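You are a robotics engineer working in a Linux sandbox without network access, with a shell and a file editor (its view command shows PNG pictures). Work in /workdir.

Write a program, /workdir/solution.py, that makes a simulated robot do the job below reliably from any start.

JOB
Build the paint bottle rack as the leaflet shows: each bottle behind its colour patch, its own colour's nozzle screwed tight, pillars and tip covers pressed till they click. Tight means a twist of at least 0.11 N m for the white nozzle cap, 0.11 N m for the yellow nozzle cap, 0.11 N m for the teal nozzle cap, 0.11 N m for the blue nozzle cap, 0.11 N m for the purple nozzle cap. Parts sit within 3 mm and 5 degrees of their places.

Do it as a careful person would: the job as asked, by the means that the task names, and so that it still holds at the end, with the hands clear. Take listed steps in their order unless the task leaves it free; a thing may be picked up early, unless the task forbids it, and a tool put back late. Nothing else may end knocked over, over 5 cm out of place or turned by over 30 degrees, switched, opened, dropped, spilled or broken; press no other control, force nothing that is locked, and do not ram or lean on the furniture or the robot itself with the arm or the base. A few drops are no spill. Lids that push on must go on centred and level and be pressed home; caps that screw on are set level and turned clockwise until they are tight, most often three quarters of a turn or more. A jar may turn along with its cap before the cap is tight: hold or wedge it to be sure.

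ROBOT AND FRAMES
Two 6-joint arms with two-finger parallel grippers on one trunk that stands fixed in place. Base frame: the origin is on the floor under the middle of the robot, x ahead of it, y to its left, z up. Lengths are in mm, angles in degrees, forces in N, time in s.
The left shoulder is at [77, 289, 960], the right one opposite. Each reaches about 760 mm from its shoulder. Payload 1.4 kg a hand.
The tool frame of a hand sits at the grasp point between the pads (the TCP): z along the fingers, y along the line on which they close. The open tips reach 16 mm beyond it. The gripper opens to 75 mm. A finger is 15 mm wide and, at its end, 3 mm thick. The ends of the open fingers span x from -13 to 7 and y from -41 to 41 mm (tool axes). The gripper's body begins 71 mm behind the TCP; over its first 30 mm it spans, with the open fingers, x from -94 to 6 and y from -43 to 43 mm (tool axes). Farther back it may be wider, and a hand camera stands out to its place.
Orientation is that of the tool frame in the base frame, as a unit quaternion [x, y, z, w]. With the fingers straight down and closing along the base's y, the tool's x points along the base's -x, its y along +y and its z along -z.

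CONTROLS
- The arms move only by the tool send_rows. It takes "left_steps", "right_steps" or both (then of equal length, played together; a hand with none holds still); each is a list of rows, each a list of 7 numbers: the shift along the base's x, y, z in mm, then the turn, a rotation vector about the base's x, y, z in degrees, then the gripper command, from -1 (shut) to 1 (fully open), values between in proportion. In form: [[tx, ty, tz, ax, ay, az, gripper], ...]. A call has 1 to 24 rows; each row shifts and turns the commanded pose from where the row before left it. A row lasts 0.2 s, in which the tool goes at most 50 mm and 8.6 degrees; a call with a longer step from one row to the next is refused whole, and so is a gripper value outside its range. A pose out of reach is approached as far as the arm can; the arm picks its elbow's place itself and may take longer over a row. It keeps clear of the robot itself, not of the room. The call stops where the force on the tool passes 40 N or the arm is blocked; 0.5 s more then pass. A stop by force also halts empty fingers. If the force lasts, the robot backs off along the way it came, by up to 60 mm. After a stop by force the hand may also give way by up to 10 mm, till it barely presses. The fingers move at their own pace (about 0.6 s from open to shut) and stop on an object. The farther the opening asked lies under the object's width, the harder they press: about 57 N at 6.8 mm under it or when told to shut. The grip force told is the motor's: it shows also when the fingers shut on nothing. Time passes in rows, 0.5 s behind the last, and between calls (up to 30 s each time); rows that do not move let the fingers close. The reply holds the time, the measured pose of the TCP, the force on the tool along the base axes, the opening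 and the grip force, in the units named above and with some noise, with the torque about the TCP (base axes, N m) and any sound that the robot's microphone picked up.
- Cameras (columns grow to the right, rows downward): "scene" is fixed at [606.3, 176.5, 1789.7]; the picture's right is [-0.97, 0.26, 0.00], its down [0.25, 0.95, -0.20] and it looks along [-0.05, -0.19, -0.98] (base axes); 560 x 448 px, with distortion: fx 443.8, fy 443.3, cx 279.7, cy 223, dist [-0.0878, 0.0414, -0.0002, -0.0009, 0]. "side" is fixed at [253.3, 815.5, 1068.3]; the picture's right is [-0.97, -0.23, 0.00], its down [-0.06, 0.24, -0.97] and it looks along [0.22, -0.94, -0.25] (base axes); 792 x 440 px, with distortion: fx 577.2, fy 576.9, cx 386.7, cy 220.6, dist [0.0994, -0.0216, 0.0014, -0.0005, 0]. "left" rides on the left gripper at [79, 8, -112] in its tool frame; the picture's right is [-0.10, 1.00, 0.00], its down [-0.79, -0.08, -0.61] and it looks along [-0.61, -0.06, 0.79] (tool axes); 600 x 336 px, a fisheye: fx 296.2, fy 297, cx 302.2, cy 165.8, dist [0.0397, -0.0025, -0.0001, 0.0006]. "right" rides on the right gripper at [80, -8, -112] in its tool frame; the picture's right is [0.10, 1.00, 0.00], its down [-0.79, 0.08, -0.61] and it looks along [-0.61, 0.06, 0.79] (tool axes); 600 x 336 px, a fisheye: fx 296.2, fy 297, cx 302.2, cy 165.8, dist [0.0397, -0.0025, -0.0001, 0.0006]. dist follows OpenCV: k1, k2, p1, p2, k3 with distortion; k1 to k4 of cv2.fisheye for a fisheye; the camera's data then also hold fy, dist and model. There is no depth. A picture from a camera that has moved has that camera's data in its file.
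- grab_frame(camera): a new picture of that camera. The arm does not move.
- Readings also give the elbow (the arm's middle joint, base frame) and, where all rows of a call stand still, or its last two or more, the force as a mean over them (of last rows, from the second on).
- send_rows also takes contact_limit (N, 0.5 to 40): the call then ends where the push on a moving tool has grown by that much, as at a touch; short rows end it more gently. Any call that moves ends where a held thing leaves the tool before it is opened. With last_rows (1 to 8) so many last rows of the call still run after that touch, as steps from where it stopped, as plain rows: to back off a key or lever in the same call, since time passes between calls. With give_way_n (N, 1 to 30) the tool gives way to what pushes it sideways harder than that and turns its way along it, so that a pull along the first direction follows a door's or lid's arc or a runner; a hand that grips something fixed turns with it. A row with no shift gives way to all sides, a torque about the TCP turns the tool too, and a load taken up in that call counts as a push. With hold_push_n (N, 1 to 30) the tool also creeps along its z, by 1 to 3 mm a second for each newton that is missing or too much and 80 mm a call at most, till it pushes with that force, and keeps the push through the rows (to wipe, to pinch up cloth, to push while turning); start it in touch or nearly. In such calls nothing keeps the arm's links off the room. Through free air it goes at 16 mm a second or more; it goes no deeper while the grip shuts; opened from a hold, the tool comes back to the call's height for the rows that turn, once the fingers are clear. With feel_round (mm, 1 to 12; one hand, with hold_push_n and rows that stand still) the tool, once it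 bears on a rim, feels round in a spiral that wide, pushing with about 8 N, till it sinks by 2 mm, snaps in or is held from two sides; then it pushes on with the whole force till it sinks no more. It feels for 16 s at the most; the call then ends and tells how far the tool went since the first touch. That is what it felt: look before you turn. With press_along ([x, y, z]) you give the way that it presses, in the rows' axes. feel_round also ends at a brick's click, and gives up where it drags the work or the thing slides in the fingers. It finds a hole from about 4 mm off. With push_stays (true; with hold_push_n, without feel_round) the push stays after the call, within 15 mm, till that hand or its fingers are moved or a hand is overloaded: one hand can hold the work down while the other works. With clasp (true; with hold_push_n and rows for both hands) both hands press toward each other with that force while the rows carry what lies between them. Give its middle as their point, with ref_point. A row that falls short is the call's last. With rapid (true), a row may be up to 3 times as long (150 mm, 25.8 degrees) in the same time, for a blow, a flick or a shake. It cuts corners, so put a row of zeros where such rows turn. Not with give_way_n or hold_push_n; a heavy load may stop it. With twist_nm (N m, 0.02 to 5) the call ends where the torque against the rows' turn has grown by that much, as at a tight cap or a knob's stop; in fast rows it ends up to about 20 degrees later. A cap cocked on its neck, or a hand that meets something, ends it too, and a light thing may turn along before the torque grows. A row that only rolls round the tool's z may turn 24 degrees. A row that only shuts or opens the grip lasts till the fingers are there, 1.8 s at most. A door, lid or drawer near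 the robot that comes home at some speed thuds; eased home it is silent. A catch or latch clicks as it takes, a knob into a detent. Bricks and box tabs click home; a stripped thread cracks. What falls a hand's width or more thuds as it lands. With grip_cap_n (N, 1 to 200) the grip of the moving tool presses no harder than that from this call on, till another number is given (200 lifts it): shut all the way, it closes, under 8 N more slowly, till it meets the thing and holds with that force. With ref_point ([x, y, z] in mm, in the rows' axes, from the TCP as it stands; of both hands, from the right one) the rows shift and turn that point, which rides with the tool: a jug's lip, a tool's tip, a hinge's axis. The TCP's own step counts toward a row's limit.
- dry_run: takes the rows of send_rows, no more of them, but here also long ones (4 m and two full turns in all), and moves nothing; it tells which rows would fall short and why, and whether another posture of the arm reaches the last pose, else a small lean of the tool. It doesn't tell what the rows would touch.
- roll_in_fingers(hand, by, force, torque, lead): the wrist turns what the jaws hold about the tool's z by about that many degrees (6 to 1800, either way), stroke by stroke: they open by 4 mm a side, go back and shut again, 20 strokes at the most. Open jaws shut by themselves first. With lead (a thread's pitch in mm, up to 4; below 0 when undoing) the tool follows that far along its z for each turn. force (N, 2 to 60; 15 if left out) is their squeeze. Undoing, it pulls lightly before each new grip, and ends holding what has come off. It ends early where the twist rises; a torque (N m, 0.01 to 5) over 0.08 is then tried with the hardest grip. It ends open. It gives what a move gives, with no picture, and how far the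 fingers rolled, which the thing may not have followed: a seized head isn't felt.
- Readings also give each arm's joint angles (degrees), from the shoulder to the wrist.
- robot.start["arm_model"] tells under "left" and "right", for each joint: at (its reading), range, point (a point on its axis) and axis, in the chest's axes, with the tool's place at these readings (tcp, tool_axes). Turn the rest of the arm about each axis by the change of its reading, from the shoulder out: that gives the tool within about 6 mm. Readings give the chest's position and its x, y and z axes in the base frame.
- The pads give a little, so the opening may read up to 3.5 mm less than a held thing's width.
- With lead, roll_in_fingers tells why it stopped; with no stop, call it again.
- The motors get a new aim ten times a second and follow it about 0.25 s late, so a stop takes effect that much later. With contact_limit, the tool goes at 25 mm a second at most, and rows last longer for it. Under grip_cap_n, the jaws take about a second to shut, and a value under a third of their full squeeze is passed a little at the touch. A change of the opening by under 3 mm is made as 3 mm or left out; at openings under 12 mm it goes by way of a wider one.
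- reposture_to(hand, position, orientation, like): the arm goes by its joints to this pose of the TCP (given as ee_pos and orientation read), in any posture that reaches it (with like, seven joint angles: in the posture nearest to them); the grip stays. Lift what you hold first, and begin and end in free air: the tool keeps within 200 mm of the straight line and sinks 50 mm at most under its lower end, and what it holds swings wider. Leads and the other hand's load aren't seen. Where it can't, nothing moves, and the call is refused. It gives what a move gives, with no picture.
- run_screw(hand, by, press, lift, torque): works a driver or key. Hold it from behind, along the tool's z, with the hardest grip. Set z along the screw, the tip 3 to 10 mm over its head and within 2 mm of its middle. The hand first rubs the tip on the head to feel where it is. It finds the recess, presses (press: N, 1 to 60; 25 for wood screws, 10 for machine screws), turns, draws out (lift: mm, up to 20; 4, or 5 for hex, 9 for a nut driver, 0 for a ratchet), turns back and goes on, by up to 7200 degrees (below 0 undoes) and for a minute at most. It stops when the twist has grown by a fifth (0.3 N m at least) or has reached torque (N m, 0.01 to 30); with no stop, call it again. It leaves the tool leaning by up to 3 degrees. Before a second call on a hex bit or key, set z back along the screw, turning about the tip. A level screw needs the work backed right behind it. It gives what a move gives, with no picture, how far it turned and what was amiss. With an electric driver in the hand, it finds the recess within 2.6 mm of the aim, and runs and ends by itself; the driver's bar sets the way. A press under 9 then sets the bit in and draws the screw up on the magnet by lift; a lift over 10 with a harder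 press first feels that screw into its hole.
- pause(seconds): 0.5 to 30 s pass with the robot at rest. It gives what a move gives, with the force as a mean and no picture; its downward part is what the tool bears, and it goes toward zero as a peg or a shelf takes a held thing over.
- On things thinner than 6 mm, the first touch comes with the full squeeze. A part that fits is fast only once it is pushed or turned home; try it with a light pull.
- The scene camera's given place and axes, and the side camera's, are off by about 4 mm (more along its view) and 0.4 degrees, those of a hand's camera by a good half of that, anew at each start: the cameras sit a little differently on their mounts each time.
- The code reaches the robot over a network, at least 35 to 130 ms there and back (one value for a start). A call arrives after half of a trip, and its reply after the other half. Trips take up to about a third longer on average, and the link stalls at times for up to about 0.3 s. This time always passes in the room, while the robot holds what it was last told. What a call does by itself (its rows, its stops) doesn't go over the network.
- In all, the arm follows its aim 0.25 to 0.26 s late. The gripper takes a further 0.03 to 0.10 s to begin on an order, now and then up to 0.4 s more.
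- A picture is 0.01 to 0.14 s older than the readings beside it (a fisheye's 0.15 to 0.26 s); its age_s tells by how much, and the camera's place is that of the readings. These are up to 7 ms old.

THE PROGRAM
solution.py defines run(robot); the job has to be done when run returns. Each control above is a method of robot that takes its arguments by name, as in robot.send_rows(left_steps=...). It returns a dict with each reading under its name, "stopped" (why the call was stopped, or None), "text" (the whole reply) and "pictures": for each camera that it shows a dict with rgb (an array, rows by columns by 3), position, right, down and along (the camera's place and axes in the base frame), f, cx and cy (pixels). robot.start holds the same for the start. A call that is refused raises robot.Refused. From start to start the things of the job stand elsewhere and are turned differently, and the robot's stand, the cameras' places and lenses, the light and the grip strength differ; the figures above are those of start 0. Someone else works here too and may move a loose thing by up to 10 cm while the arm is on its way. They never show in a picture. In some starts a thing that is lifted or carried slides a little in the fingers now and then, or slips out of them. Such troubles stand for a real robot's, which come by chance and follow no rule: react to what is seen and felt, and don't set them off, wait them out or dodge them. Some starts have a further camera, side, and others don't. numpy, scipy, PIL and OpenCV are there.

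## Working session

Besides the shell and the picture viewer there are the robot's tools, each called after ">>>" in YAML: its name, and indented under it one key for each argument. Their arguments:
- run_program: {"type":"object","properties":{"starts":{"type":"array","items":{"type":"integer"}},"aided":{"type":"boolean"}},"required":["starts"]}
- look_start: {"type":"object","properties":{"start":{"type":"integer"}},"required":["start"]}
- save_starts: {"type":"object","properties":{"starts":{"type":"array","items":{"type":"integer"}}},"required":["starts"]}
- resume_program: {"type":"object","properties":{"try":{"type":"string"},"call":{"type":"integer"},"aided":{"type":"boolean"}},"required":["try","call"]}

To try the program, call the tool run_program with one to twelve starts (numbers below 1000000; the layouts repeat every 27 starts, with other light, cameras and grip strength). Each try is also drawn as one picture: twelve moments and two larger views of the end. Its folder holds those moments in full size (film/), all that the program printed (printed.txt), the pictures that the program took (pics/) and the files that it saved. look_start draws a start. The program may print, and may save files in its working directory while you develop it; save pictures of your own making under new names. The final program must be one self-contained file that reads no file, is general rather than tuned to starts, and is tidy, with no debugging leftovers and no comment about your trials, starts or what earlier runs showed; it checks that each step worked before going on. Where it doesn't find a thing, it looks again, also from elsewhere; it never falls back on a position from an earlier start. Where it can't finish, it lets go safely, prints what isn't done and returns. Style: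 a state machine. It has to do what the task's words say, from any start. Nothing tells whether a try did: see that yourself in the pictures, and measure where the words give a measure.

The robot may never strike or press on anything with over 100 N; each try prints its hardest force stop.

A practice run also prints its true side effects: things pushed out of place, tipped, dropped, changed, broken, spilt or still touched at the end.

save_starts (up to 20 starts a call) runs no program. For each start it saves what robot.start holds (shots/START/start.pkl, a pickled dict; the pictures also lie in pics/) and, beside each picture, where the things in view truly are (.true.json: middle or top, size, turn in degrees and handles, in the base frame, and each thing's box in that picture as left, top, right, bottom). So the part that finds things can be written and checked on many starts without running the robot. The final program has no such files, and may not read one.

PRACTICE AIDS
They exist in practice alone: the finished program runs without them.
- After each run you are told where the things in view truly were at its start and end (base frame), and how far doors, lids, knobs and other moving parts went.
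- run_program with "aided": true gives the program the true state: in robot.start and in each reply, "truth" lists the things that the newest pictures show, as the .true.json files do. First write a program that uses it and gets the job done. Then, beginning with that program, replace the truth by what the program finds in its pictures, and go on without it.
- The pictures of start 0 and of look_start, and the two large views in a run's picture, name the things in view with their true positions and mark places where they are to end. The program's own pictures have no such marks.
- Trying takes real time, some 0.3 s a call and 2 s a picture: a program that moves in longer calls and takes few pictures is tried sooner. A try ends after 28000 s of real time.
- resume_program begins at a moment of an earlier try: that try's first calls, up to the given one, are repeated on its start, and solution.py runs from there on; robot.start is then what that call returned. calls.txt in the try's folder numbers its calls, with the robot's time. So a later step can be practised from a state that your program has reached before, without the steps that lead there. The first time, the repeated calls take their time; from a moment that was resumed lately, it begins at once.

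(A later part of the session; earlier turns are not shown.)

```bash
cd /workdir/dev/src; cat a_geometry.py aa_belief.py b_kinematics.py
```

```text
import contextlib
import copy
import itertools
import re

import cv2
import numpy as np
from scipy.spatial.transform import Rotation

UP = np.array([0.0, 0.0, 1.0])


def unit(v):
    v = np.asarray(v, float)
    return v / (np.linalg.norm(v, axis=-1, keepdims=True) + 1e-12)


def turn(w):
    """Rotation matrix of a rotation vector in degrees."""
    return Rotation.from_rotvec(np.asarray(w, float), degrees=True).as_matrix()


def turn_of(R):
    return Rotation.from_matrix(R).as_rotvec(degrees=True)


def about(axis, angle):
    """Rotation matrices about coordinate axis 0, 1 or 2, for any array of angles."""
    a = np.radians(angle)
    c, s = np.cos(a), np.sin(a)
    i, j = (axis + 1) % 3, (axis + 2) % 3
    R = np.zeros(np.shape(a) + (3, 3))
    R[..., axis, axis] = 1
    R[..., i, i] = R[..., j, j] = c
    R[..., j, i], R[..., i, j] = s, -s
    return R


def heading(v):
    return np.degrees(np.arctan2(v[..., 1], v[..., 0]))


def toward(azimuth):
    return about(2, azimuth)[:, 0]


def wrap(angle, period=360.0):
    return (angle + period / 2) % period - period / 2


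def angle_between(a, b):
    return float(np.degrees(np.arccos(np.clip(unit(a) @ unit(b), -1, 1))))


def swing(a, b):
    """The smallest rotation that takes direction a to direction b."""
    return turn(unit(np.cross(a, b)) * angle_between(a, b))


class Pose:
    """A rigid placement, or an array of them: position p and rotation R."""

    def __init__(self, p=(0, 0, 0), R=None):
        self.p = np.array(p, float)
        self.R = np.eye(3) if R is None else np.array(R, float)

    def __matmul__(self, other):
        return Pose(self.p + (self.R @ other.p[..., None])[..., 0], self.R @ other.R)

    def __call__(self, points):
        p = self.p if self.p.ndim == 1 else self.p[..., None, :]
        return np.asarray(points, float) @ np.swapaxes(self.R, -1, -2) + p

    def __getitem__(self, index):
        return Pose(self.p[index], self.R[index])

    def inv(self):
        back = np.swapaxes(self.R, -1, -2)
        return Pose(-(back @ self.p[..., None])[..., 0], back)

    def shifted(self, d):
        return Pose(self.p + d, self.R)

    def turned(self, R, centre):
        return Pose(centre + R @ (self.p - centre), R @ self.R)

    def nudged(self, x):
        return Pose(self.p + x[:3], turn(x[3:6]) @ self.R)

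    def to(self, other):
        """The nudge that leads to the other pose."""
        return np.r_[other.p - self.p, turn_of(other.R @ self.R.T)]


def spin(angle):
    """Poses turned about the upright axis."""
    return Pose(np.zeros(np.shape(angle) + (3,)), about(2, angle))


def stepped(x):
    """The poses reached by small steps: three shifts in mm, then three turns in degrees."""
    return Pose((turn(x[..., 3:] / 2) @ x[..., :3, None])[..., 0], turn(x[..., 3:]))


def carry(pose):
    """The matrix that tells a small step of a frame in the axes in which its pose is given."""
    return np.block([[pose.R, np.radians(np.cross(pose.p, pose.R.T).T)], [np.zeros((3, 3)), pose.R]])


def scatter(pose, spreads, axes):
    """The covariance of a frame's steps, from spreads along and about other axes."""
    root = carry(pose.inv() @ axes) * spreads
    return root @ root.T


def lattice(*axes):
    return [g.ravel() for g in np.meshgrid(*axes, indexing="ij")]
class Belief:
    """A Kalman filter over the poses of all frames and the errors of the arms."""

    def __init__(self):
        self.frames, self.covariance = [], np.zeros((0, 0))

    def enrol(self, frame, size):
        self.frames.append(frame)
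        self.covariance = np.pad(self.covariance, (0, size))
        return slice(len(self.covariance) - size, len(self.covariance))

    def sensitivity(self, frame, observer=None):
        """How each unknown moves a frame as seen from another one."""
        H, back = np.zeros((6, len(self.covariance))), frame.pose.inv()
        for sign, link in ((1, frame), (-1, observer)):
            while link is not None:
                H[:, link.slot] += sign * carry(back @ link.pose) @ link.motion()
                link = link.parent
        return H

    def between(self, frame, observer=None):
        H = self.sensitivity(frame, observer)
        return H @ self.covariance @ H.T

    def update(self, frame, observer, information, pull, trust=True):
        """Take in a measurement of a frame from an observer; without trust only the estimates move."""
        H = self.sensitivity(frame, observer)
        shared = self.covariance @ H.T
        gain = shared @ np.linalg.inv(np.eye(6) + information @ H @ shared)
        if trust:
            gained = gain @ information @ shared.T
            self.covariance -= (gained + gained.T) / 2
        change = gain @ pull
        for other in self.frames:
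            other.adjust(change[other.slot])


class Frame:
    """A frame that rides on its parent, or stands in the room, at a pose that is known only roughly."""

    def __init__(self, belief, local, parent=None, spreads=0.0, size=6):
        self.belief, self.local, self.parent = belief, local, parent
        self.slot = belief.enrol(self, size)
        self.restart(np.eye(size) * np.square(spreads))

    @property
    def pose(self):
        return self.local if self.parent is None else self.parent.pose @ self.local

    def motion(self):
        return np.eye(6)

    def adjust(self, change):
        if change.any():
            self.local = self.local @ stepped(change)

    def restart(self, covariance):
        everything = self.belief.covariance
        everything[self.slot] = everything[:, self.slot] = 0
        everything[self.slot, self.slot] = covariance

    def take_after(self, source, parent=None):
        """Take over the present pose of a frame, with all that is known of it, and ride on the parent from now on."""
        H, everything = self.belief.sensitivity(source, parent), self.belief.covariance
        self.local, self.parent = source.pose if parent is None else parent.pose.inv() @ source.pose, parent
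        shared = H @ everything
        everything[self.slot], everything[:, self.slot] = shared, shared.T
        everything[self.slot, self.slot] = shared @ H.T
SIDE = {"left": 1.0, "right": -1.0}
JOINT_RANGE = np.array([[-148, 173], [-88, 118], [21, 175], [-88, 88], [2, 178], [-118, 118]], float)
LINKS = np.array([[20, 0, 0], [0, 0, 264], [245, 0, 60], [74, 0, 0], [0, 0, 0], [166.3, 0, -44]], float)
LINK_MASS = np.array([0, 1.4, 1.0, 0.45, 0.4, 0.7])
LINK_CENTRE = np.array([[0, 0, 0], [0, 0, 132], [122, 0, 30], [37, 0, 0], [30, 0, 0], [90, 0, 0]], float)
FLANGE = np.array([[0, 0, 1], [0, 1, 0], [-1, 0, 0]], float)
STIFFNESS = np.array([1.4, 1.4, 1.4, 0.175, 0.175, 0.175])  # N m a degree
FRICTION = np.array([0.23, 1.2, 0.65, 0.6, 0.55, 0.55])  # degrees by which a command has to lead a joint to move it
GEAR_PLAY = 0.16
SHOULDER = np.eye(6)[1]


def hand_rotation(azimuth, lean, roll=0.0):
    """Fingers leaning from straight down toward the azimuth, the camera on the lower side."""
    return about(2, azimuth) @ about(1, 90 - lean) @ about(0, roll) @ FLANGE


def shoulder(hand):
    return np.array([60.0, 300.0 * SIDE[hand], 960.0])


def chain(hand, q):
    """Origins, frames and axes of the six joints and the tool's place, for any array of joint vectors."""
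    s = SIDE[hand]
    q = np.asarray(q, float)
    p = np.broadcast_to(shoulder(hand), q.shape[:-1] + (3,))
    R = np.eye(3)
    origins, frames, axes = [], [], []
    for j, (axis, sign, zero) in enumerate(((2, -s, 0), (1, 1, 0), (1, 1, 90), (1, 1, 0), (2, s, 90), (0, -s, 0))):
        R = R @ about(axis, sign * (q[..., j] - zero))
        origins.append(p)
        frames.append(R)
        axes.append(sign * R[..., axis])
        p = p + R @ LINKS[j]
    return np.stack(origins, -2), np.stack(frames, -3), np.stack(axes, -2), p, R @ FLANGE


def forward(hand, q):
    return Pose(*chain(hand, q)[3:])


def jacobian(hand, q, point=None):
    """Shift (mm) and turn (degrees) at the point for one degree of each joint."""
    origins, _, axes, tcp, _ = chain(hand, q)
    arms = (tcp if point is None else point) - origins
    return np.vstack([np.cross(axes, arms).T * np.pi / 180, axes.T])


def gravity_torque(hand, q):
    origins, frames, axes, _, _ = chain(hand, q)
    centres = origins + np.einsum("...jab,jb->...ja", frames, LINK_CENTRE)
    mass = LINK_MASS[::-1].cumsum()[::-1]
    moment = np.flip(np.flip(centres * LINK_MASS[:, None], -2).cumsum(-2), -2) - origins * mass[:, None]
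    return (axes * np.cross(moment, -0.00981 * UP)).sum(-1)


def inverse(hand, pose):
    """Joint angles for any array of tool poses; the elbow reads below its range where the arm is too short."""
    s = SIDE[hand]
    wrist = pose.p - 44 * pose.R[..., 0] - 166.3 * pose.R[..., 2] - shoulder(hand)
    azimuth = heading(wrist)
    local = about(2, -azimuth) @ pose.R
    yaw = np.degrees(np.arcsin(np.clip(local[..., 1, 2], -1, 1)))
    pitch = wrap(np.degrees(np.arctan2(-local[..., 2, 2], local[..., 0, 2])) - 90) + 90
    roll = np.degrees(np.arctan2(-local[..., 1, 0], local[..., 1, 1]))
    out = np.hypot(wrist[..., 0], wrist[..., 1]) - 20 - 74 * np.cos(np.radians(pitch))
    up = wrist[..., 2] + 74 * np.sin(np.radians(pitch))
    upper, fore = 264.0, np.hypot(245, 60)
    bend = np.arccos(np.clip((out * out + up * up - upper * upper - fore * fore) / (2 * upper * fore), -1, 1))
    q1 = np.degrees(np.arctan2(out, up) - np.arctan2(fore * np.sin(bend), upper + fore * np.cos(bend)))
    q2 = np.degrees(bend + np.arctan2(60, 245))
    return np.stack([-s * azimuth, q1, q2, pitch - q1 - q2 + 90, 90 + s * yaw, s * roll], -1)


def joint_margin(q):
    return np.minimum(q - JOINT_RANGE[:, 0], JOINT_RANGE[:, 1] - q).min(-1)


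def freedom(q):
    """How far the arm is from its limits: degrees for the joints, millimetres of spare reach for the elbow."""
    spare = 515.5 - 516.2 * np.cos(np.radians(q[..., 2] - 13.8) / 2)
    return np.minimum(np.minimum(joint_margin(q), spare), 76 - abs(q[..., 4] - 90))


def read_joints(reply, hand):
    """Joint angles refined with the finer readings of the tool's pose."""
    q = np.array(reply[hand + "_joint angles"], float)[[0, 1, 3, 4, 5, 6]]
    tool = forward(hand, q)
    R = Rotation.from_quat(reply[hand + "_orientation"]).as_matrix()
    weight = np.array([20.0] * 3 + [20.0] * 3)
    miss = np.r_[reply[hand + "_ee_pos"] - tool.p, turn_of(R @ tool.R.T)] * weight
    A = np.vstack([jacobian(hand, q) * weight[:, None], 30 * np.eye(6)])
    return q + np.linalg.lstsq(A, np.r_[miss, np.zeros(6)], rcond=None)[0]


class ArmModel(Frame):
    """The tool's true frame for given joint readings, and the camera that rides on it.

    Each joint has an error of its zero, a give under load, play in its gears, and a rest that drifts with the posture.
    """

    EXPECTED = np.array([[0] * 6, [0.06, 0.05, 0.045, 0.38, 0.5, 0.4], [0.14, 0.01, 0.01, 0.01, 0.02, 0.02], [0] * 6])
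    SPREADS = np.array([[1, 3, 3, 3, 3, 3], [0.03, 0.02, 0.025, 0.1, 0.15, 0.15], [0.03, 0.02, 0.02, 0.02, 0.02, 0.02],
                        [0.08, 0.08, 0.08, 0.12, 0.12, 0.12]])
    FOOT_SPREADS = [12, 12, 12, 2, 2, 2]
    MOUNT_SPREADS = [1.2, 1.2, 2.5, 0.2, 0.2, 0.2]

    def __init__(self, belief, hand):
        s = SIDE[hand]
        self.hand, self.errors = hand, self.EXPECTED.copy()
        self.q, self.play, self.strain = np.zeros((3, 6))
        foot = Frame(belief, Pose(shoulder(hand)), None, self.FOOT_SPREADS)
        super().__init__(belief, Pose(), foot, self.SPREADS.ravel(), self.SPREADS.size)
        view = np.array([[-0.0975 * s, -0.7873, -0.6089], [0.9953, -0.077 * s, -0.0597 * s], [0, -0.6118, 0.791]])
        self.mount = Pose([79.5, 7.7 * s, -112.4], Rotation.from_matrix(view).as_matrix())
        self.camera = Frame(belief, self.mount, self, self.MOUNT_SPREADS)

    def causes(self, q, strain):
        return np.stack(np.broadcast_arrays(1.0, gravity_torque(self.hand, q) - strain, self.play, 1.0), -2)

    def bend(self, q, strain=0.0):
        """True joint angles less their readings, when the motors push with this much torque beyond the arm's weight."""
        return (self.causes(q, strain) * self.errors).sum(-2)

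    def from_foot(self, q, strain=0.0):
        return forward(self.hand, q + self.bend(q, strain)).shifted(-shoulder(self.hand))

    def tools(self, q):
        return self.parent.pose @ self.from_foot(q)

    def joints(self, pose):
        """Joint readings at which the tool truly has this pose."""
        bent = inverse(self.hand, (self.parent.pose.inv() @ pose).shifted(shoulder(self.hand)))
        return bent - self.bend(bent - self.errors[0])

    def lost_motion(self, way):
        """How far each motor has to turn the given way before its link follows."""
        return self.errors[2] * (way + abs(way) * self.play)

    def stand(self, q, strain, last_way=0.0):
        """Take new readings; the farther the joints went, the less is known of the drift."""
        went = abs(q - self.q)
        kept = np.exp(-np.linalg.norm(went) / 40 - np.minimum(went, 0.2))
        drift, covariance = np.arange(self.slot.stop - 6, self.slot.stop), self.belief.covariance
        covariance[drift] *= kept[:, None]
        covariance[:, drift] *= kept
        covariance[drift, drift] += (1 - kept ** 2) * self.SPREADS[-1] ** 2
        self.errors[-1] *= kept
        self.play = np.where(last_way, -last_way, np.clip(self.play - (q - self.q) / GEAR_PLAY, -1, 1))
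        self.q, self.strain = q, strain
        self.local = self.from_foot(q, strain)

    def motion(self):
        J = np.kron(np.eye(2), self.local.R.T) @ jacobian(self.hand, self.q + self.bend(self.q))
        return np.hstack([J * cause for cause in self.causes(self.q, self.strain)])

    def adjust(self, change):
        self.errors = self.errors + change.reshape(-1, 6)
        self.local = self.from_foot(self.q, self.strain)
```

```bash
cd /workdir/dev/src; cat c_arm.py d_shapes.py
```

```text
class Trouble(Exception):
    """A step did not work out; the state machine decides what to do next."""


class Arm:
    """Moves one arm along true poses, allowing for the friction in its soft joints."""

    def __init__(self, robot, belief, hand):
        self.robot, self.hand = robot, hand
        self.model = ArmModel(belief, hand)
        self.command, self.bias = read_joints(robot.start, hand), np.zeros(6)
        self.weight = self.turned_since_anchor = 0.0
        self.asked_opening = self.held_width = 75.0
        self.has_clicked = False
        self.read(robot.start)

    @property
    def q(self):
        return self.model.q

    @property
    def pose(self):
        return self.model.pose

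    @property
    def opening(self):
        return self.reply[self.hand + "_grip_width"]

    @property
    def grip(self):
        return float(np.clip(self.asked_opening / 37.5 - 1, -1, 1))

    @property
    def is_holding(self):
        return self.grip == -1 and self.opening > 0.5 * self.held_width

    @property
    def azimuth(self):
        return wrap(heading(self.pose.R[:, 1]) - 90)

    def read(self, reply):
        self.reply, q = reply, read_joints(reply, self.hand)
        self.model.stand(q, STIFFNESS * (self.command - q))
        self.has_clicked |= bool(re.search(r"heard:.*(snap|click)", reply["text"]))
        return reply

    def rows(self, rows, **options):
        """Send rows; tells whether a twist that was asked for ended them. Any other stop is a trouble."""
        for i in range(0, len(rows), 24):
            reply = self.read(self.robot.send_rows(**{self.hand + "_steps": rows[i:i + 24]}, **options))
            stopped = reply["stopped"] or "out of reach" in reply["text"] and "out of reach"
            if stopped:
                self.resync()
                if "twist_nm" not in options or "torque" not in stopped:
                    raise Trouble(stopped)
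                return True
        return False

    def still(self, count):
        return [[0.0] * 6 + [self.grip]] * count

    def drive(self, commands, rest=1, **options):
        """Send joint commands, one to a row, and then rest; a stretched arm swings for longer."""
        rows = []
        for q in np.clip(commands, JOINT_RANGE[:, 0] + 0.5, JOINT_RANGE[:, 1] - 0.5):
            for parts in itertools.count(1):
                poses = forward(self.hand, np.linspace(self.command, q, parts + 1))
                steps = np.array([poses[i].to(poses[i + 1]) for i in range(parts)])
                if (np.linalg.norm(steps.reshape(-1, 2, 3), axis=2) < [48, 8.4]).all():
                    break
            rows += [step + [self.grip] for step in steps.tolist()]
            self.turned_since_anchor += abs(q - self.command).max()
            self.command = q
        return self.rows(rows + self.still(rest and rest + 4 * int(self.command[2] < 60)), **options)

    def anchor(self):
        """Give the command outright, since the small errors of many rows add up."""
        tool, self.turned_since_anchor = forward(self.hand, self.command), 0.0
        with contextlib.suppress(self.robot.Refused):
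            self.read(self.robot.reposture_to(hand=self.hand, position=tool.p.tolist(), like=self.reply[self.hand + "_joint angles"],
                                              orientation=Rotation.from_matrix(tool.R).as_quat().tolist()))

    def resync(self):
        """Put the command where the arm stands."""
        self.settle()
        self.command = self.q
        self.anchor()

    def settle(self):
        for _ in range(6):
            before = self.q
            self.read(self.robot.pause(seconds=0.5))
            if abs(self.q - before).max() < 0.15:
                break

    def spring(self, q, force, point=(0, 0, 0)):
        """How far the command has to lie beyond the joints for a force at a point of the tool."""
        J = jacobian(self.hand, q, forward(self.hand, q)(point))
        return np.degrees(J[:3].T @ force) / 1000 / STIFFNESS

    def aim(self, q, way):
        """The command that brings each joint to q from the given way; way 0 leaves it at rest."""
        return q + self.bias + way * FRICTION + self.model.lost_motion(way) + self.spring(q, self.weight * UP)

    def relax(self):
        self.drive([self.aim(self.q, 0)], rest=0)

    def follow(self, path, rest=1, is_free=True, **options):
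        """Go along joint readings, one to a row. In free air, learn from how far the joints trail their command."""
        commands, anchor, way = [], self.q, np.zeros(6)
        went_far = np.ptp(np.vstack([self.q, path]), axis=0) > 0.8
        for q in path:
            moving = abs(q - anchor) > 0.12
            way, anchor = np.where(moving, np.sign(q - anchor), way), np.where(moving, q, anchor)
            commands.append(self.aim(q, way))
        if self.drive(commands, rest, **options):
            return True
        if is_free and rest and self.turned_since_anchor > 25:
            self.anchor()
            self.settle()
        self.model.stand(self.q, self.model.strain, way * went_far)
        if is_free and rest:
            excess = self.command - self.aim(self.q, way)
            self.bias = np.clip(self.bias + 0.2 * went_far * np.clip(excess, -0.6, 0.6), -0.6, 0.6)
            if (abs(self.command - self.q) > FRICTION + 1.8).any():
                self.resync()
        return False

    def move(self, goal, step=25.0, **options):
        """Go along a straight line of the tool."""
        start = self.pose
        way = start.to(goal)
        count = 1 + int(max(np.linalg.norm(way[:3]) / step, np.linalg.norm(way[3:]) / 6))
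        shares = np.outer(np.arange(1, count + 1) / count, way)
        path = self.model.joints(Pose(start.p + shares[:, :3], turn(shares[:, 3:]) @ start.R))
        if joint_margin(path[-1]) < 0.5:
            raise Trouble("out of reach")
        self.follow(path, **options)

    def rise(self, height):
        """Go straight up, and on with the shoulder alone where the arm is too short; friction alone may get a short rise stopped."""
        top = self.pose.shifted(height * UP)
        for is_last in (False, False, True):
            path = [self.q]
            for drop in np.arange(0, max(top.p[2] - self.pose.p[2], 1), 10)[::-1]:
                q, last = self.model.joints(top.shifted(-drop * UP)), path[-1]
                if freedom(q) < min(freedom(last), 5):
                    q = last + SHOULDER * (top.p[2] - drop - self.model.tools(last).p[2]) / jacobian(self.hand, last)[2, 1]
                path.append(q)
            with contextlib.suppress(*[] if is_last else [Trouble]):
                self.follow(path[1:], rest=2)
                return

    def miss(self, held, goal):
        """How far a frame that rides with the tool is from the goal, and how each joint changes that."""
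        nominal = forward(self.hand, self.q)
        J = jacobian(self.hand, self.q, nominal(held.p))
        return (self.pose @ held).to(goal), np.kron(np.eye(2), self.pose.R @ nominal.R.T) @ J

    def correction(self, held, goal, weights, gap, tolerance):
        """The turns of as few joints as may be, after which the shoulder alone can lower a held frame through the gap onto the goal."""
        miss, J = self.miss(held, goal)
        weights = np.r_[1, 1, 1, weights]
        A, b = J * weights[:, None], miss * weights
        for joints, allowed in (([1], tolerance), ([1, 3, 4, 5], 0.7 * tolerance), (range(6), np.inf)):
            need = np.zeros(6)
            need[joints] = np.linalg.solve(A[:, joints].T @ A[:, joints] + 0.02 * np.eye(len(joints)), A[:, joints].T @ b)
            if np.linalg.norm(A @ need - b) < allowed:
                break
        need[1] += gap / J[2, 1]
        effect = np.linalg.norm(A - np.outer(A[:, 1], A[:, 1] @ A) / (A[:, 1] @ A[:, 1]), axis=0)
        effect[1] = 0.5 * tolerance * abs(J[2, 1]) / max(0.5 * gap, 2)
        return need * (abs(need) * effect > 0.5 * tolerance)

    def line_up(self, *target):
        """Inch the joints till no correction is needed."""
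        extra, last = np.zeros(6), np.zeros(6)
        for _ in range(10):
            need = self.correction(*target)
            way = np.sign(need)
            if not way.any():
                break
            extra, before = np.where(way == last, extra, 0), self.q
            self.drive([self.aim(self.q + need + way * extra, way)])
            extra, last = np.where(way * (self.q - before) < 0.08, extra + 0.15, 0), way

    def dip(self, held, goal, beyond):
        """Move a held frame with the shoulder alone, to the goal's height and some way beyond."""
        miss, J = self.miss(held, goal)
        angles = np.linspace(0, (miss[2] - beyond) / J[2, 1], 2 + int(abs(miss[2] - beyond) / 3))[1:]
        self.drive([self.aim(self.q + angle * SHOULDER, np.sign(angle) * SHOULDER) for angle in angles])

    def lower(self, held, goal):
        """Bring a held frame to the goal's height with the shoulder alone."""
        for attempt in range(5):
            if -1.2 < self.miss(held, goal)[0][2] < 2.2:
                break
            self.dip(held, goal, 0.6 * attempt - 0.6)

    def most_force(self, point):
        """The hardest push down on a point of the tool under which the wrist does not count as blocked."""
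        return 21.0 / abs(self.spring(self.q, UP, point)[3])

    def press(self, goal, point, force):
        """Aim at the goal and push down on a point of the tool with this force, without leaning the hand."""
        q = self.model.joints(goal)
        push = 1.07 * self.spring(q, -force * UP, point)
        self.drive(np.linspace(self.command, self.aim(q, np.tanh(push) / 2) + push, 4)[1:], rest=2)

    def set_opening(self, width, force=200):
        self.asked_opening = width
        self.rows(self.still(1), grip_cap_n=force)

    def solids(self):
        origins = chain(self.hand, self.q)[0]
        links = [Solid(Pose((a + b) / 2, swing(UP, b - a)), [50, 50, np.linalg.norm(b - a) / 2 + 40], True)
                 for a, b in (origins[1:3], origins[2:4])]
        return links + [box(-94, 100, -50, 50, -240, 16).at(self.pose)]
TABLE = 720.0
FINGER = np.array([  # z, x of the sloping edge, thickness
    [16, -4, 3], [12, -8, 3.5], [8, -12, 4.5], [4, -15.5, 5.5], [0, -19, 6.5], [-6, -25, 8], [-13, -33, 10],
    [-21, -43, 12.5], [-30, -55, 16], [-41, -70, 20], [-54, -92, 26], [-62, -92, 26]], float)
FINGER_EDGE = 6.5


class Solid:
    """A box or an upright cylinder, by its centre and half sizes."""

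    def __init__(self, pose, half, is_round=False):
        self.pose, self.half, self.is_round = pose, np.array(half, float), is_round
        self.size = np.sqrt(self.half @ self.half)

    def at(self, pose):
        return Solid(pose @ self.pose, self.half, self.is_round)

    def distance(self, points):
        local = abs((points - self.pose.p) @ self.pose.R)
        if self.is_round:
            local[..., 0], local[..., 1] = np.hypot(local[..., 0], local[..., 1]), -1e3
        d = local - self.half
        return np.sqrt((np.maximum(d, 0) ** 2).sum(-1)) + np.minimum(d.max(-1), 0)

    def corners(self):
        ring = about(2, np.arange(0, 360, 30))[:, :, 0] if self.is_round else np.array([[1, 1, 0], [1, -1, 0], [-1, 1, 0], [-1, -1, 0]])
        return self.pose(np.vstack([ring - UP, ring + UP]) * self.half)

    def hides(self, points, eye, margin):
        """Which points lie behind the solid, grown by the margin, as seen from the eye."""
        start = (points - self.pose.p) @ self.pose.R
        way = (eye - points) @ self.pose.R + 1e-9
        half = self.half + margin
        low, high = np.sort([(-half - start) / way, (half - start) / way], axis=0)
        enter, leave = low.max(-1), high.min(-1)
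        if self.is_round:
            a, b = (way[:, :2] ** 2).sum(1), (way[:, :2] * start[:, :2]).sum(1)
            root = np.sqrt(np.maximum(b * b - a * ((start[:, :2] ** 2).sum(1) - half[0] ** 2), 0))
            enter, leave = np.maximum(enter, (-b - root) / a), np.minimum(leave, (-b + root) / a)
        return (leave > np.maximum(enter, 0)) & (enter < 1)


def box(x0, x1, y0, y1, z0, z1):
    return Solid(Pose([(x0 + x1) / 2, (y0 + y1) / 2, (z0 + z1) / 2]), [(x1 - x0) / 2, (y1 - y0) / 2, (z1 - z0) / 2])


def cylinder(radius, z0, z1, x=0.0, y=0.0):
    return Solid(Pose([x, y, (z0 + z1) / 2]), [radius, radius, (z1 - z0) / 2], True)


TRUNK = box(-200, 140, -411, 411, 0, 844)


def trunk_gap(hand, q):
    """Room before the robot, which takes the gripper and its camera for two large balls, refuses to go nearer to its trunk."""
    return (TRUNK.distance(forward(hand, q)([[-30, 0, -63], [93, 0, -120]])) - [94, 31]).min(-1)


def finger_points(opening):
    """Points on both fingers, in tool axes."""
    points = []
    for z, back, thick in FINGER:
        for x in np.linspace(back, FINGER_EDGE, 3 if z > 6 else 4 if z > -25 else 6):
            points += [[x, s * (opening / 2 + t), z] for s in (-1, 1) for t in (0, thick)]
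    return np.array(points)


def body_balls(hand):
    """Balls (x, y, z, radius) that fill the gripper's body, its motors and its camera, in tool axes."""
    y = 8.3 * SIDE[hand]
    balls = [[x, v, -74.5, 13] for x in np.linspace(-84, -4, 6) for v in np.linspace(-33, 33, 5)]
    balls += [[-44, 0, z, 31] for z in (-100, -125, -150, -172)] + [[-83, 0, -97, 18]]
    balls += [[x, y / 2, -124, 8] for x in range(-10, 80, 11)] + [[86.2, y, -121.1, 12]]
    balls += [[86.2 + dx, y + dy, -121.1 + dz, 2] for dy in (-11, 11) for dx, dz in ((15, 2), (-15, -2), (2, -15), (-2, 15))]
    return np.array(balls, float)


def link_balls(hand, q):
    """Balls round the wrist motors and the forearm, in the base frame."""
    origins, frames, _, _, _ = chain(hand, q)
    elbow, pitch, yaw = origins[..., 2, :], origins[..., 3, :], origins[..., 4, :]
    centres = [yaw + 70 * frames[..., 3, :, 2], pitch + 30 * frames[..., 3, :, 2]]
    centres += [pitch + t * (elbow - pitch) for t in (0, 0.2, 0.4, 0.6, 0.8, 1)]
    return np.stack(centres, -2), np.array([40, 45] + [48] * 6, float)


def gaps(points, solids, limit=30.0, radii=0.0):
    """Smallest gap to the solids for each set of balls (points: sets by balls by 3)."""
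    gap, radii = np.full(len(points), limit), np.broadcast_to(radii, points.shape[1])
    for solid in solids:
        reach = abs(solid.pose.R) @ solid.half + limit
        near = (abs(points - solid.pose.p) < reach + radii[:, None]).all(-1)
        sets, balls = np.nonzero(near)
        np.minimum.at(gap, sets, solid.distance(points[sets, balls]) - radii[balls])
    return gap
```

```bash
cd /workdir/dev/src; cat e_parts.py g_kinds.py
```

```text
COLOURS = ("white", "yellow", "teal", "blue", "purple")
PAINT = {"white": (200, 200, 200), "yellow": (195, 165, 30), "teal": (25, 145, 155), "blue": (45, 90, 175),
         "purple": (95, 65, 160), "dark": (55, 55, 62)}
TINTS = COLOURS + ("dark", "wood", "pale", "bare", "hollow")
ANY, SKIP = np.zeros(3), np.full(3, np.nan)
LIGHTER = unit([1, 1, 1])
X, Y = np.eye(3)[:2]

BASE_TOP = 742.6
SLOTS = dict(zip(COLOURS, (120.0, 60.0, 0.0, -60.0, -120.0)))
STUDS = [np.array([x, y, 0.0]) for x in (18, -18) for y in (161, -161)]
PILLAR_BODY = 42.0
DECK_THICK = 8.0


def leaving(colour):
    """The step in colour on leaving a part of this colour for a light background."""
    step = np.array([200, 195, 185]) - PAINT[colour]
    return ANY if colour == "white" else unit(step - 0.8 * step.mean())


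class Shape:
    """The edges and colours that a thing shows and the room that it takes, in its own frame.

    A ridge is a row of: point, direction, the normals of the faces on both sides, the way across,
    rounding, and the colour steps expected where it is an outline and where both faces show.
    A flank is a row of: point on an upright axis, radius, slope and the expected colour step.
    A spot is a row of: point on the surface, its normal and the number of its tint.
    """

    def __init__(self, solids):
        self.solids = solids
        self.ridges, self.flanks, self.spots = np.zeros((0, 22)), np.zeros((0, 8)), np.zeros((0, 7))

    def add_spots(self, tint, xs, ys, zs, normal=UP, copies=1):
        """A grid of spots, and copies of it turned evenly about the upright axis."""
        points = np.array(list(itertools.product(xs, ys, zs)), float)
        for R in about(2, np.arange(copies) * 360 / copies):
            rest = np.tile(np.r_[R @ unit(normal), TINTS.index(tint)], (len(points), 1))
            self.spots = np.vstack([self.spots, np.hstack([points @ R.T, rest])])
        return self

    def add_ridges(self, points, along, face, other, across, rounding=0.0, outline=SKIP, crease=SKIP):
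        columns = [np.broadcast_to(c, points.shape) for c in (points, along, face, other, across, outline, crease)]
        self.ridges = np.vstack([self.ridges, np.hstack(columns + [np.full((len(points), 1), rounding)])])

    def add_line(self, a, b, spacing, *faces, **steps):
        a, b = np.array(a, float), np.array(b, float)
        count = max(2, int(np.linalg.norm(b - a) / spacing))
        self.add_ridges(a + np.outer((np.arange(count) + 0.5) / count, b - a), unit(b - a), *faces, **steps)

    def add_rectangle(self, centre, half, spacing, wall=1, face=UP, trim=1.0, **steps):
        """A level outline: of a block (wall 1), of a hole (wall -1) or of a print (wall 0)."""
        for out, along in ((X, Y), (-X, Y), (Y, X), (-Y, X)):
            middle, end = centre + out * np.r_[half, 0], along * (np.r_[half, 0] - trim)
            self.add_line(middle - end, middle + end, spacing, face, wall * out if wall else face, (wall or 1) * out, **steps)
        return self

    def add_circle(self, centre, radius, face, other, **steps):
        """Faces are given as (outward, upward) normals."""
        frames = about(2, np.arange(0, 360, 360 / int(10 + 2 * radius)))
        face, other = (frames @ unit([f[0], 0, f[1]]) for f in (face, other))
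        self.add_ridges(centre + radius * frames[:, :, 0], frames[:, :, 1], face, other, other - face, **steps)

    def add_turned(self, profile, step, centre=np.zeros(3)):
        """A body of revolution from (radius, height) points, bottom first."""
        points = np.array([(0, profile[0][1])] + list(profile) + [(0, profile[-1][1])], float)
        runs = np.diff(points, axis=0)
        normals = unit(runs[:, ::-1] * [1, -1])
        for i, (radius, z) in enumerate(points[1:-1]):
            if runs[i, 0] * runs[i + 1, 1] - runs[i, 1] * runs[i + 1, 0] > 0:
                self.add_circle(centre + z * UP, radius, normals[i], normals[i + 1], outline=step)
        for start, run in zip(points, runs):
            count = int(round(run[1] / 2))
            for t in (np.arange(count) + 0.5) / max(count, 1):
                radius, z = start + t * run
                self.flanks = np.vstack([self.flanks, np.r_[centre + z * UP, radius, -run[0] / run[1], step]])
        return self

    def add_hollow(self, radius):
        """The dark opening in the underside of a round part."""
        self.add_circle(np.zeros(3), radius, (0, -1), (0, -1), crease=LIGHTER)
        self.ridges[-int(10 + 2 * radius):, 12:15] = unit(self.ridges[-int(10 + 2 * radius):, :3])
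        return self.add_spots("hollow", [0.5 * radius], [0], [0], -UP, 8)

    def at(self, pose):
        """The same shape, without its flanks, as part of another frame."""
        shape = Shape([solid.at(pose) for solid in self.solids])
        ways = self.ridges[:, 3:15].reshape(-1, 4, 3) @ pose.R.T
        shape.ridges = np.hstack([pose(self.ridges[:, :3]), ways.reshape(-1, 12), self.ridges[:, 15:]])
        shape.spots = np.hstack([pose(self.spots[:, :3]), self.spots[:, 3:6] @ pose.R.T, self.spots[:, 6:]])
        return shape

    def edges(self, eye):
        """Points, directions, outward ways and colour steps of the edges that show from the eye."""
        point, along, face, other, across, outline, crease, rounding = np.split(self.ridges, range(3, 22, 3), 1)
        sight = unit(eye - point)
        front, other_front = (face * sight).sum(1) > 0.02, (other * sight).sum(1) > 0.02
        normal = unit(np.cross(along, sight))
        is_outline = (front != other_front)[:, None]
        normal *= np.sign((normal * np.where(is_outline, face + other, across)).sum(1, keepdims=True))
        step = np.where(is_outline, outline, crease)
        rows = [np.hstack([point + rounding * normal, along, normal, step])[(front | other_front) & ~np.isnan(step[:, 0])]]
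        centre, radius, slope, step = np.split(self.flanks, (3, 4, 5), 1)
        sight = eye - centre
        cosine = (radius - slope * sight[:, 2:]) / (np.hypot(sight[:, :1], sight[:, 1:2]) + 1e-6)
        level = unit(sight * [1, 1, 0])
        for side in (-1, 1):
            out = cosine * level + side * np.sqrt(np.maximum(1 - cosine ** 2, 0)) * np.cross(UP, level)
            rows.append(np.hstack([centre + radius * out, unit(UP - slope * out), out, step])[abs(cosine[:, 0]) < 0.98])
        rows = np.vstack(rows)
        for solid in self.solids:
            rows = rows[~solid.hides(rows[:, :3], eye, -0.3)]
        return np.split(rows, (3, 6, 9), 1)


def base_shape():
    shape = Shape([box(-54.7, 39.4, -177, 177, TABLE - BASE_TOP, -0.6)] + [cylinder(3.6, 0, 10, *stud[:2]) for stud in STUDS])
    shape.add_rectangle([-7.65, 0, -2.1], [45.55, 175.55], 5, rounding=2.1, outline=ANY)
    for colour in COLOURS[1:]:
        shape.add_rectangle([-42.85, 1.0013 * SLOTS[colour] + 0.15, -0.2], [8.4, 26.07], 3.5, wall=0, crease=leaving(colour))
        shape.add_spots(colour, [-48, -38], SLOTS[colour] + np.linspace(-22, 22, 4), [0])
    for stud in STUDS:
        shape.add_turned([(3.88, 0), (3.88, 9.93), (2.48, 11.7)], ANY, stud)
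    return shape


def deck_shape():
    bars = [box(-29, 29, y + 21.3, y + 38.7, 0, DECK_THICK) for y in (-120, -60, 0, 60)]
    rails = [box(x - 3.85, x + 3.85, -174, 174, 0, DECK_THICK) for x in (-25.15, 25.15)]
    shape = Shape(bars + rails + [box(-29, 29, y - 16.35, y + 16.35, 0, DECK_THICK) for y in (-157.65, 157.65)])
    top = DECK_THICK * UP
    shape.add_rectangle(top, [28.85, 174.1], 6, outline=unit([-0.5, 0, 1]), crease=-LIGHTER)
    for y in SLOTS.values():
        shape.add_rectangle(top + y * Y, [21.35, 21.35], 6, wall=-1, trim=2, crease=-LIGHTER)
    for stud in STUDS:
        shape.add_circle(top + stud, 4.6, (0, 1), (-1, 0), crease=-LIGHTER)
    shape.add_spots("wood", [-25, 25], range(-120, 121, 30), [DECK_THICK])
    return shape.add_spots("wood", [-10, 10], [26, 34, 86, 94, 147, 158, 169], [DECK_THICK], copies=2)


def pillar_shape():
    shape = Shape([cylinder(8.85, 0, PILLAR_BODY), cylinder(3.92, PILLAR_BODY, 52.3)])
    shape.add_spots("dark", [7.5], [0], np.linspace(2, 40, 5), X, 10).add_spots("dark", [2], [0], [45, 48, 51], X, 5)
    return shape.add_turned([(8.85, 0), (8.85, PILLAR_BODY), (3.92, PILLAR_BODY), (3.92, 51.85), (2.05, 53.8)], LIGHTER)


def cap_shape(colour):
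    shape = Shape([cylinder(15.3, 0, 16.1), cylinder(3, 15.6, 40.7)])
    shape.add_spots(colour, [14], [0], [2, 8, 15], X, 14).add_spots(colour, [10], [0], [17], UP, 8)
    shape.add_spots(colour, [1.5], [0], [23, 29, 34, 39], X, 5).add_hollow(12.3)
    profile = [(15.3, 0), (15.3, 15.8), (13.8, 17.2), (6.2, 17.2), (3.5, 30.3), (3.0, 39.7), (1.3, 42.5)]
    return shape.add_turned(profile, leaving(colour))


def cover_shape(colour):
    shape = Shape([cylinder(6.7, 0, 17.8)])
    shape.add_spots(colour, [5.6], [0], np.linspace(1.3, 17, 4), X, 10).add_spots(colour, [3], [0], [18.2], UP, 8).add_hollow(5.0)
    return shape.add_turned([(6.8, 0), (6.8, 17.1), (4.6, 19.0)], leaving(colour))


def bottle_shape(colour):
    """A square bottle with rounded corners and a coloured label all round it."""
    half, rounding, shoulder = 18.9, 4.9, 86
    shape = Shape([box(-17.7, 17.7, -17.7, 17.7, 0, shoulder + 3), cylinder(11.1, shoulder, 108.7)])
    for a, b in ((X, Y), (Y, -X), (-X, -Y), (-Y, X)):
        corner = (half - rounding) * (a + b)
        shape.add_line(corner + 3 * UP, corner + shoulder * UP, 4, a, b, b - a, rounding=rounding, outline=ANY)
        if colour != "white":
            for z, way in ((78.3, UP), (3, -UP)):
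                middle, end = half * a + z * UP, (half - rounding - 1) * b
                shape.add_line(middle - end, middle + end, 3, a, a, way, crease=leaving(colour))
    shape.add_rectangle(4 * UP, [half - 3.6] * 2, 3, face=-UP, trim=4, rounding=3.6, outline=ANY)
    shape.add_spots("pale" if colour == "white" else colour, [19], [-14, 0, 14], [7, 20, 74], X, 4)
    shape.add_spots("pale", [18], [-13, 0, 13], [87], [1, 0, 1], 4)
    return shape.add_turned([(11.1, 96.2), (11.1, 108.7)], ANY)


def leaflet_shape():
    """The sheet on its stand, known by its outline and by the dark picture of the rack from above."""
    half = 206.6
    face = Shape([box(0, 262, -half, half, -6, 0)])
    face.add_rectangle([131, 0, 0], [131, half], 20, wall=0, crease=ANY)
    face.add_rectangle([56.4, -146.3, 0], [12.1, 45.6], 4, wall=0, crease=LIGHTER)
    face.add_spots("bare", [48, 64], np.linspace(-186, -104, 9), [0]).add_spots("pale", [37, 75], np.linspace(-186, -104, 5), [0])
    face.add_spots("pale", [48, 56, 64], [-201, -196], [0]).add_spots("pale", [12], np.linspace(-200, 200, 9), [0])
    face.add_spots("bare", [12, 24, 36], [-213, 213], [0]).add_spots("pale", [24, 36], [-201, 201], [0])
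    shape = face.at(Pose([0, 0, 3.9], about(1, -54.8)))
    shape.solids += [box(8, 40, -half, half, 0, 14), box(40, 125, -half, half, 0, 60)]
    return shape


def fingers_shape():
    """The outline of the open fingers as the hand's camera sees it."""
    shape = Shape([])
    for side in (Y, -Y):
        outer = np.array([[4.5, 41.55, 14], [6.5, 42.4, -2], [6.5, 47.3, -21]]) * (X + side + UP)
        for a, b in zip(outer, outer[1:]):
            shape.add_line(a, b, 1.5, X, X, side, crease=LIGHTER)
        shape.add_line([-4, 0, 15] + 37.1 * side, [-27, 0, -8] + 38 * side, 2, -side, -side, -X, crease=LIGHTER)
        shape.add_line([5.2, 0, 16] + 38.2 * side, [5.2, 0, 16] + 39.2 * side, 0.2, X, X, UP, crease=LIGHTER)
    return shape
TIP = np.array([1.25, 0.0, 11.0])


class Kind:
    """A sort of part: its shape and size, the turn after which it looks the same (0 if round), and how it may rest.

    The rests give the height of its middle for each tilt: standing (0), lying (about 90) or on its head (180).
    """

    def __init__(self, name, shape, radius, length, period, swivel, rests, level=TABLE):
        self.name, self.shape, self.radius, self.length = name, shape, radius, length
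        self.period, self.rests, self.level = period, rests, level
        self.sliding = np.array([1, 1, 0.02, 0.02, 0.02, swivel])
        self.middle = UP * length / 2

    def resting(self, x, y, yaw, tilt, level=None):
        x, y, yaw = np.broadcast_arrays(x, y, yaw)
        R = about(2, yaw) @ about(1, tilt)
        return Pose(np.stack([x, y, np.full(x.shape, (level or self.level) + self.rests[tilt])], -1) - R @ self.middle, R)

    def settled(self, pose):
        """The resting pose that is most like this one."""
        tilt = min(self.rests, key=lambda tilt: abs(tilt - angle_between(pose.R[:, 2], UP)))
        return self.resting(*pose(self.middle)[:2], heading(pose.R[:, 2 if tilt % 180 else 0]), tilt)


BASE = Kind("base", base_shape, 48.0, 0.0, 360, 0.4, {0: 0.0}, BASE_TOP)
LEAFLET = Kind("leaflet", leaflet_shape, 60.0, 0.0, 360, 0.4, {0: 0.0})
DECK = Kind("deck", deck_shape, 8.7, DECK_THICK, 180, 0.4, {0: DECK_THICK / 2}, TABLE + 14)
PILLAR = Kind("pillar", pillar_shape, 8.85, 53.8, 0, 2.5, {0: 26.9, 90: 8.85})
BOTTLE = Kind("bottle", bottle_shape, 19.5, 108.8, 90, 2.5, {0: 54.4, 90: 19.5})
CAP = Kind("cap", cap_shape, 15.3, 42.5, 0, 2.5, {0: 21.25, 90: 15.3, 117.5: 10.9})
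COVER = Kind("cover", cover_shape, 6.7, 19.2, 0, 3.0, {0: 9.6, 90: 6.7, 180: 9.6})


class Thing(Frame):
    """One part. It rests in the room, or rides on a hand or on the part that it is fitted to."""

    def __init__(self, belief, kind, colour=None):
        super().__init__(belief, Pose())
        self.kind, self.colour = kind, colour
        self.shape = kind.shape(colour) if colour else kind.shape()
        self.known = False
        self.missed_since, self.rests_since, self.seen_in = 0, 0, 0  # numbers of pictures

    def __str__(self):
        return f"{self.colour} {self.kind.name}" if self.colour else self.kind.name

    @property
    def centre(self):
        return self.pose(self.kind.middle)

    @property
    def is_held(self):
        return isinstance(self.parent, ArmModel)

    def leeway(self):
        """The covariance of the steps by which the part may have moved unnoticed, to be scaled as needed.

        A held part slides up or down and swivels between the fingers; a loose one slides on the table.
        """
        if self.is_held:
            tool = self.parent.pose
            level = unit(np.cross(tool.R[:, 1], UP))
            axes = Pose(tool(TIP), np.transpose([level, tool.R[:, 1], np.cross(level, tool.R[:, 1])]))
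            return scatter(self.pose, [0.35, 0.1, 1, 0.2, 0.6 if self.kind.period else 2, 0.2], axes)
        if self.parent is None:
            return scatter(self.pose, self.kind.sliding, Pose(self.centre))
        return scatter(self.pose, [0.5, 0.5, 0.5, *self.kind.sliding[5] * np.array([0.25, 0.25, 0.5])], Pose(self.pose.p))

    def loosen(self, scale):
        self.belief.covariance[self.slot, self.slot] += scale ** 2 * self.leeway()

    def put(self, pose, scale, parent=None):
        """Believe the part to be about at this pose."""
        self.parent, self.known, self.missed_since = parent, True, None
        self.local = pose if parent is None else parent.pose.inv() @ pose
        self.restart(scale ** 2 * self.leeway() + self.is_held * np.diag([0.5] * 3 + [0.1] * 3))

    def solids(self):
        pose = self.pose
        return [solid.at(pose) for solid in self.shape.solids]

    def corners(self):
        """Points that stand for the part in checks of clearance, in its own frame."""
        return np.vstack([solid.corners() for solid in self.shape.solids])
```

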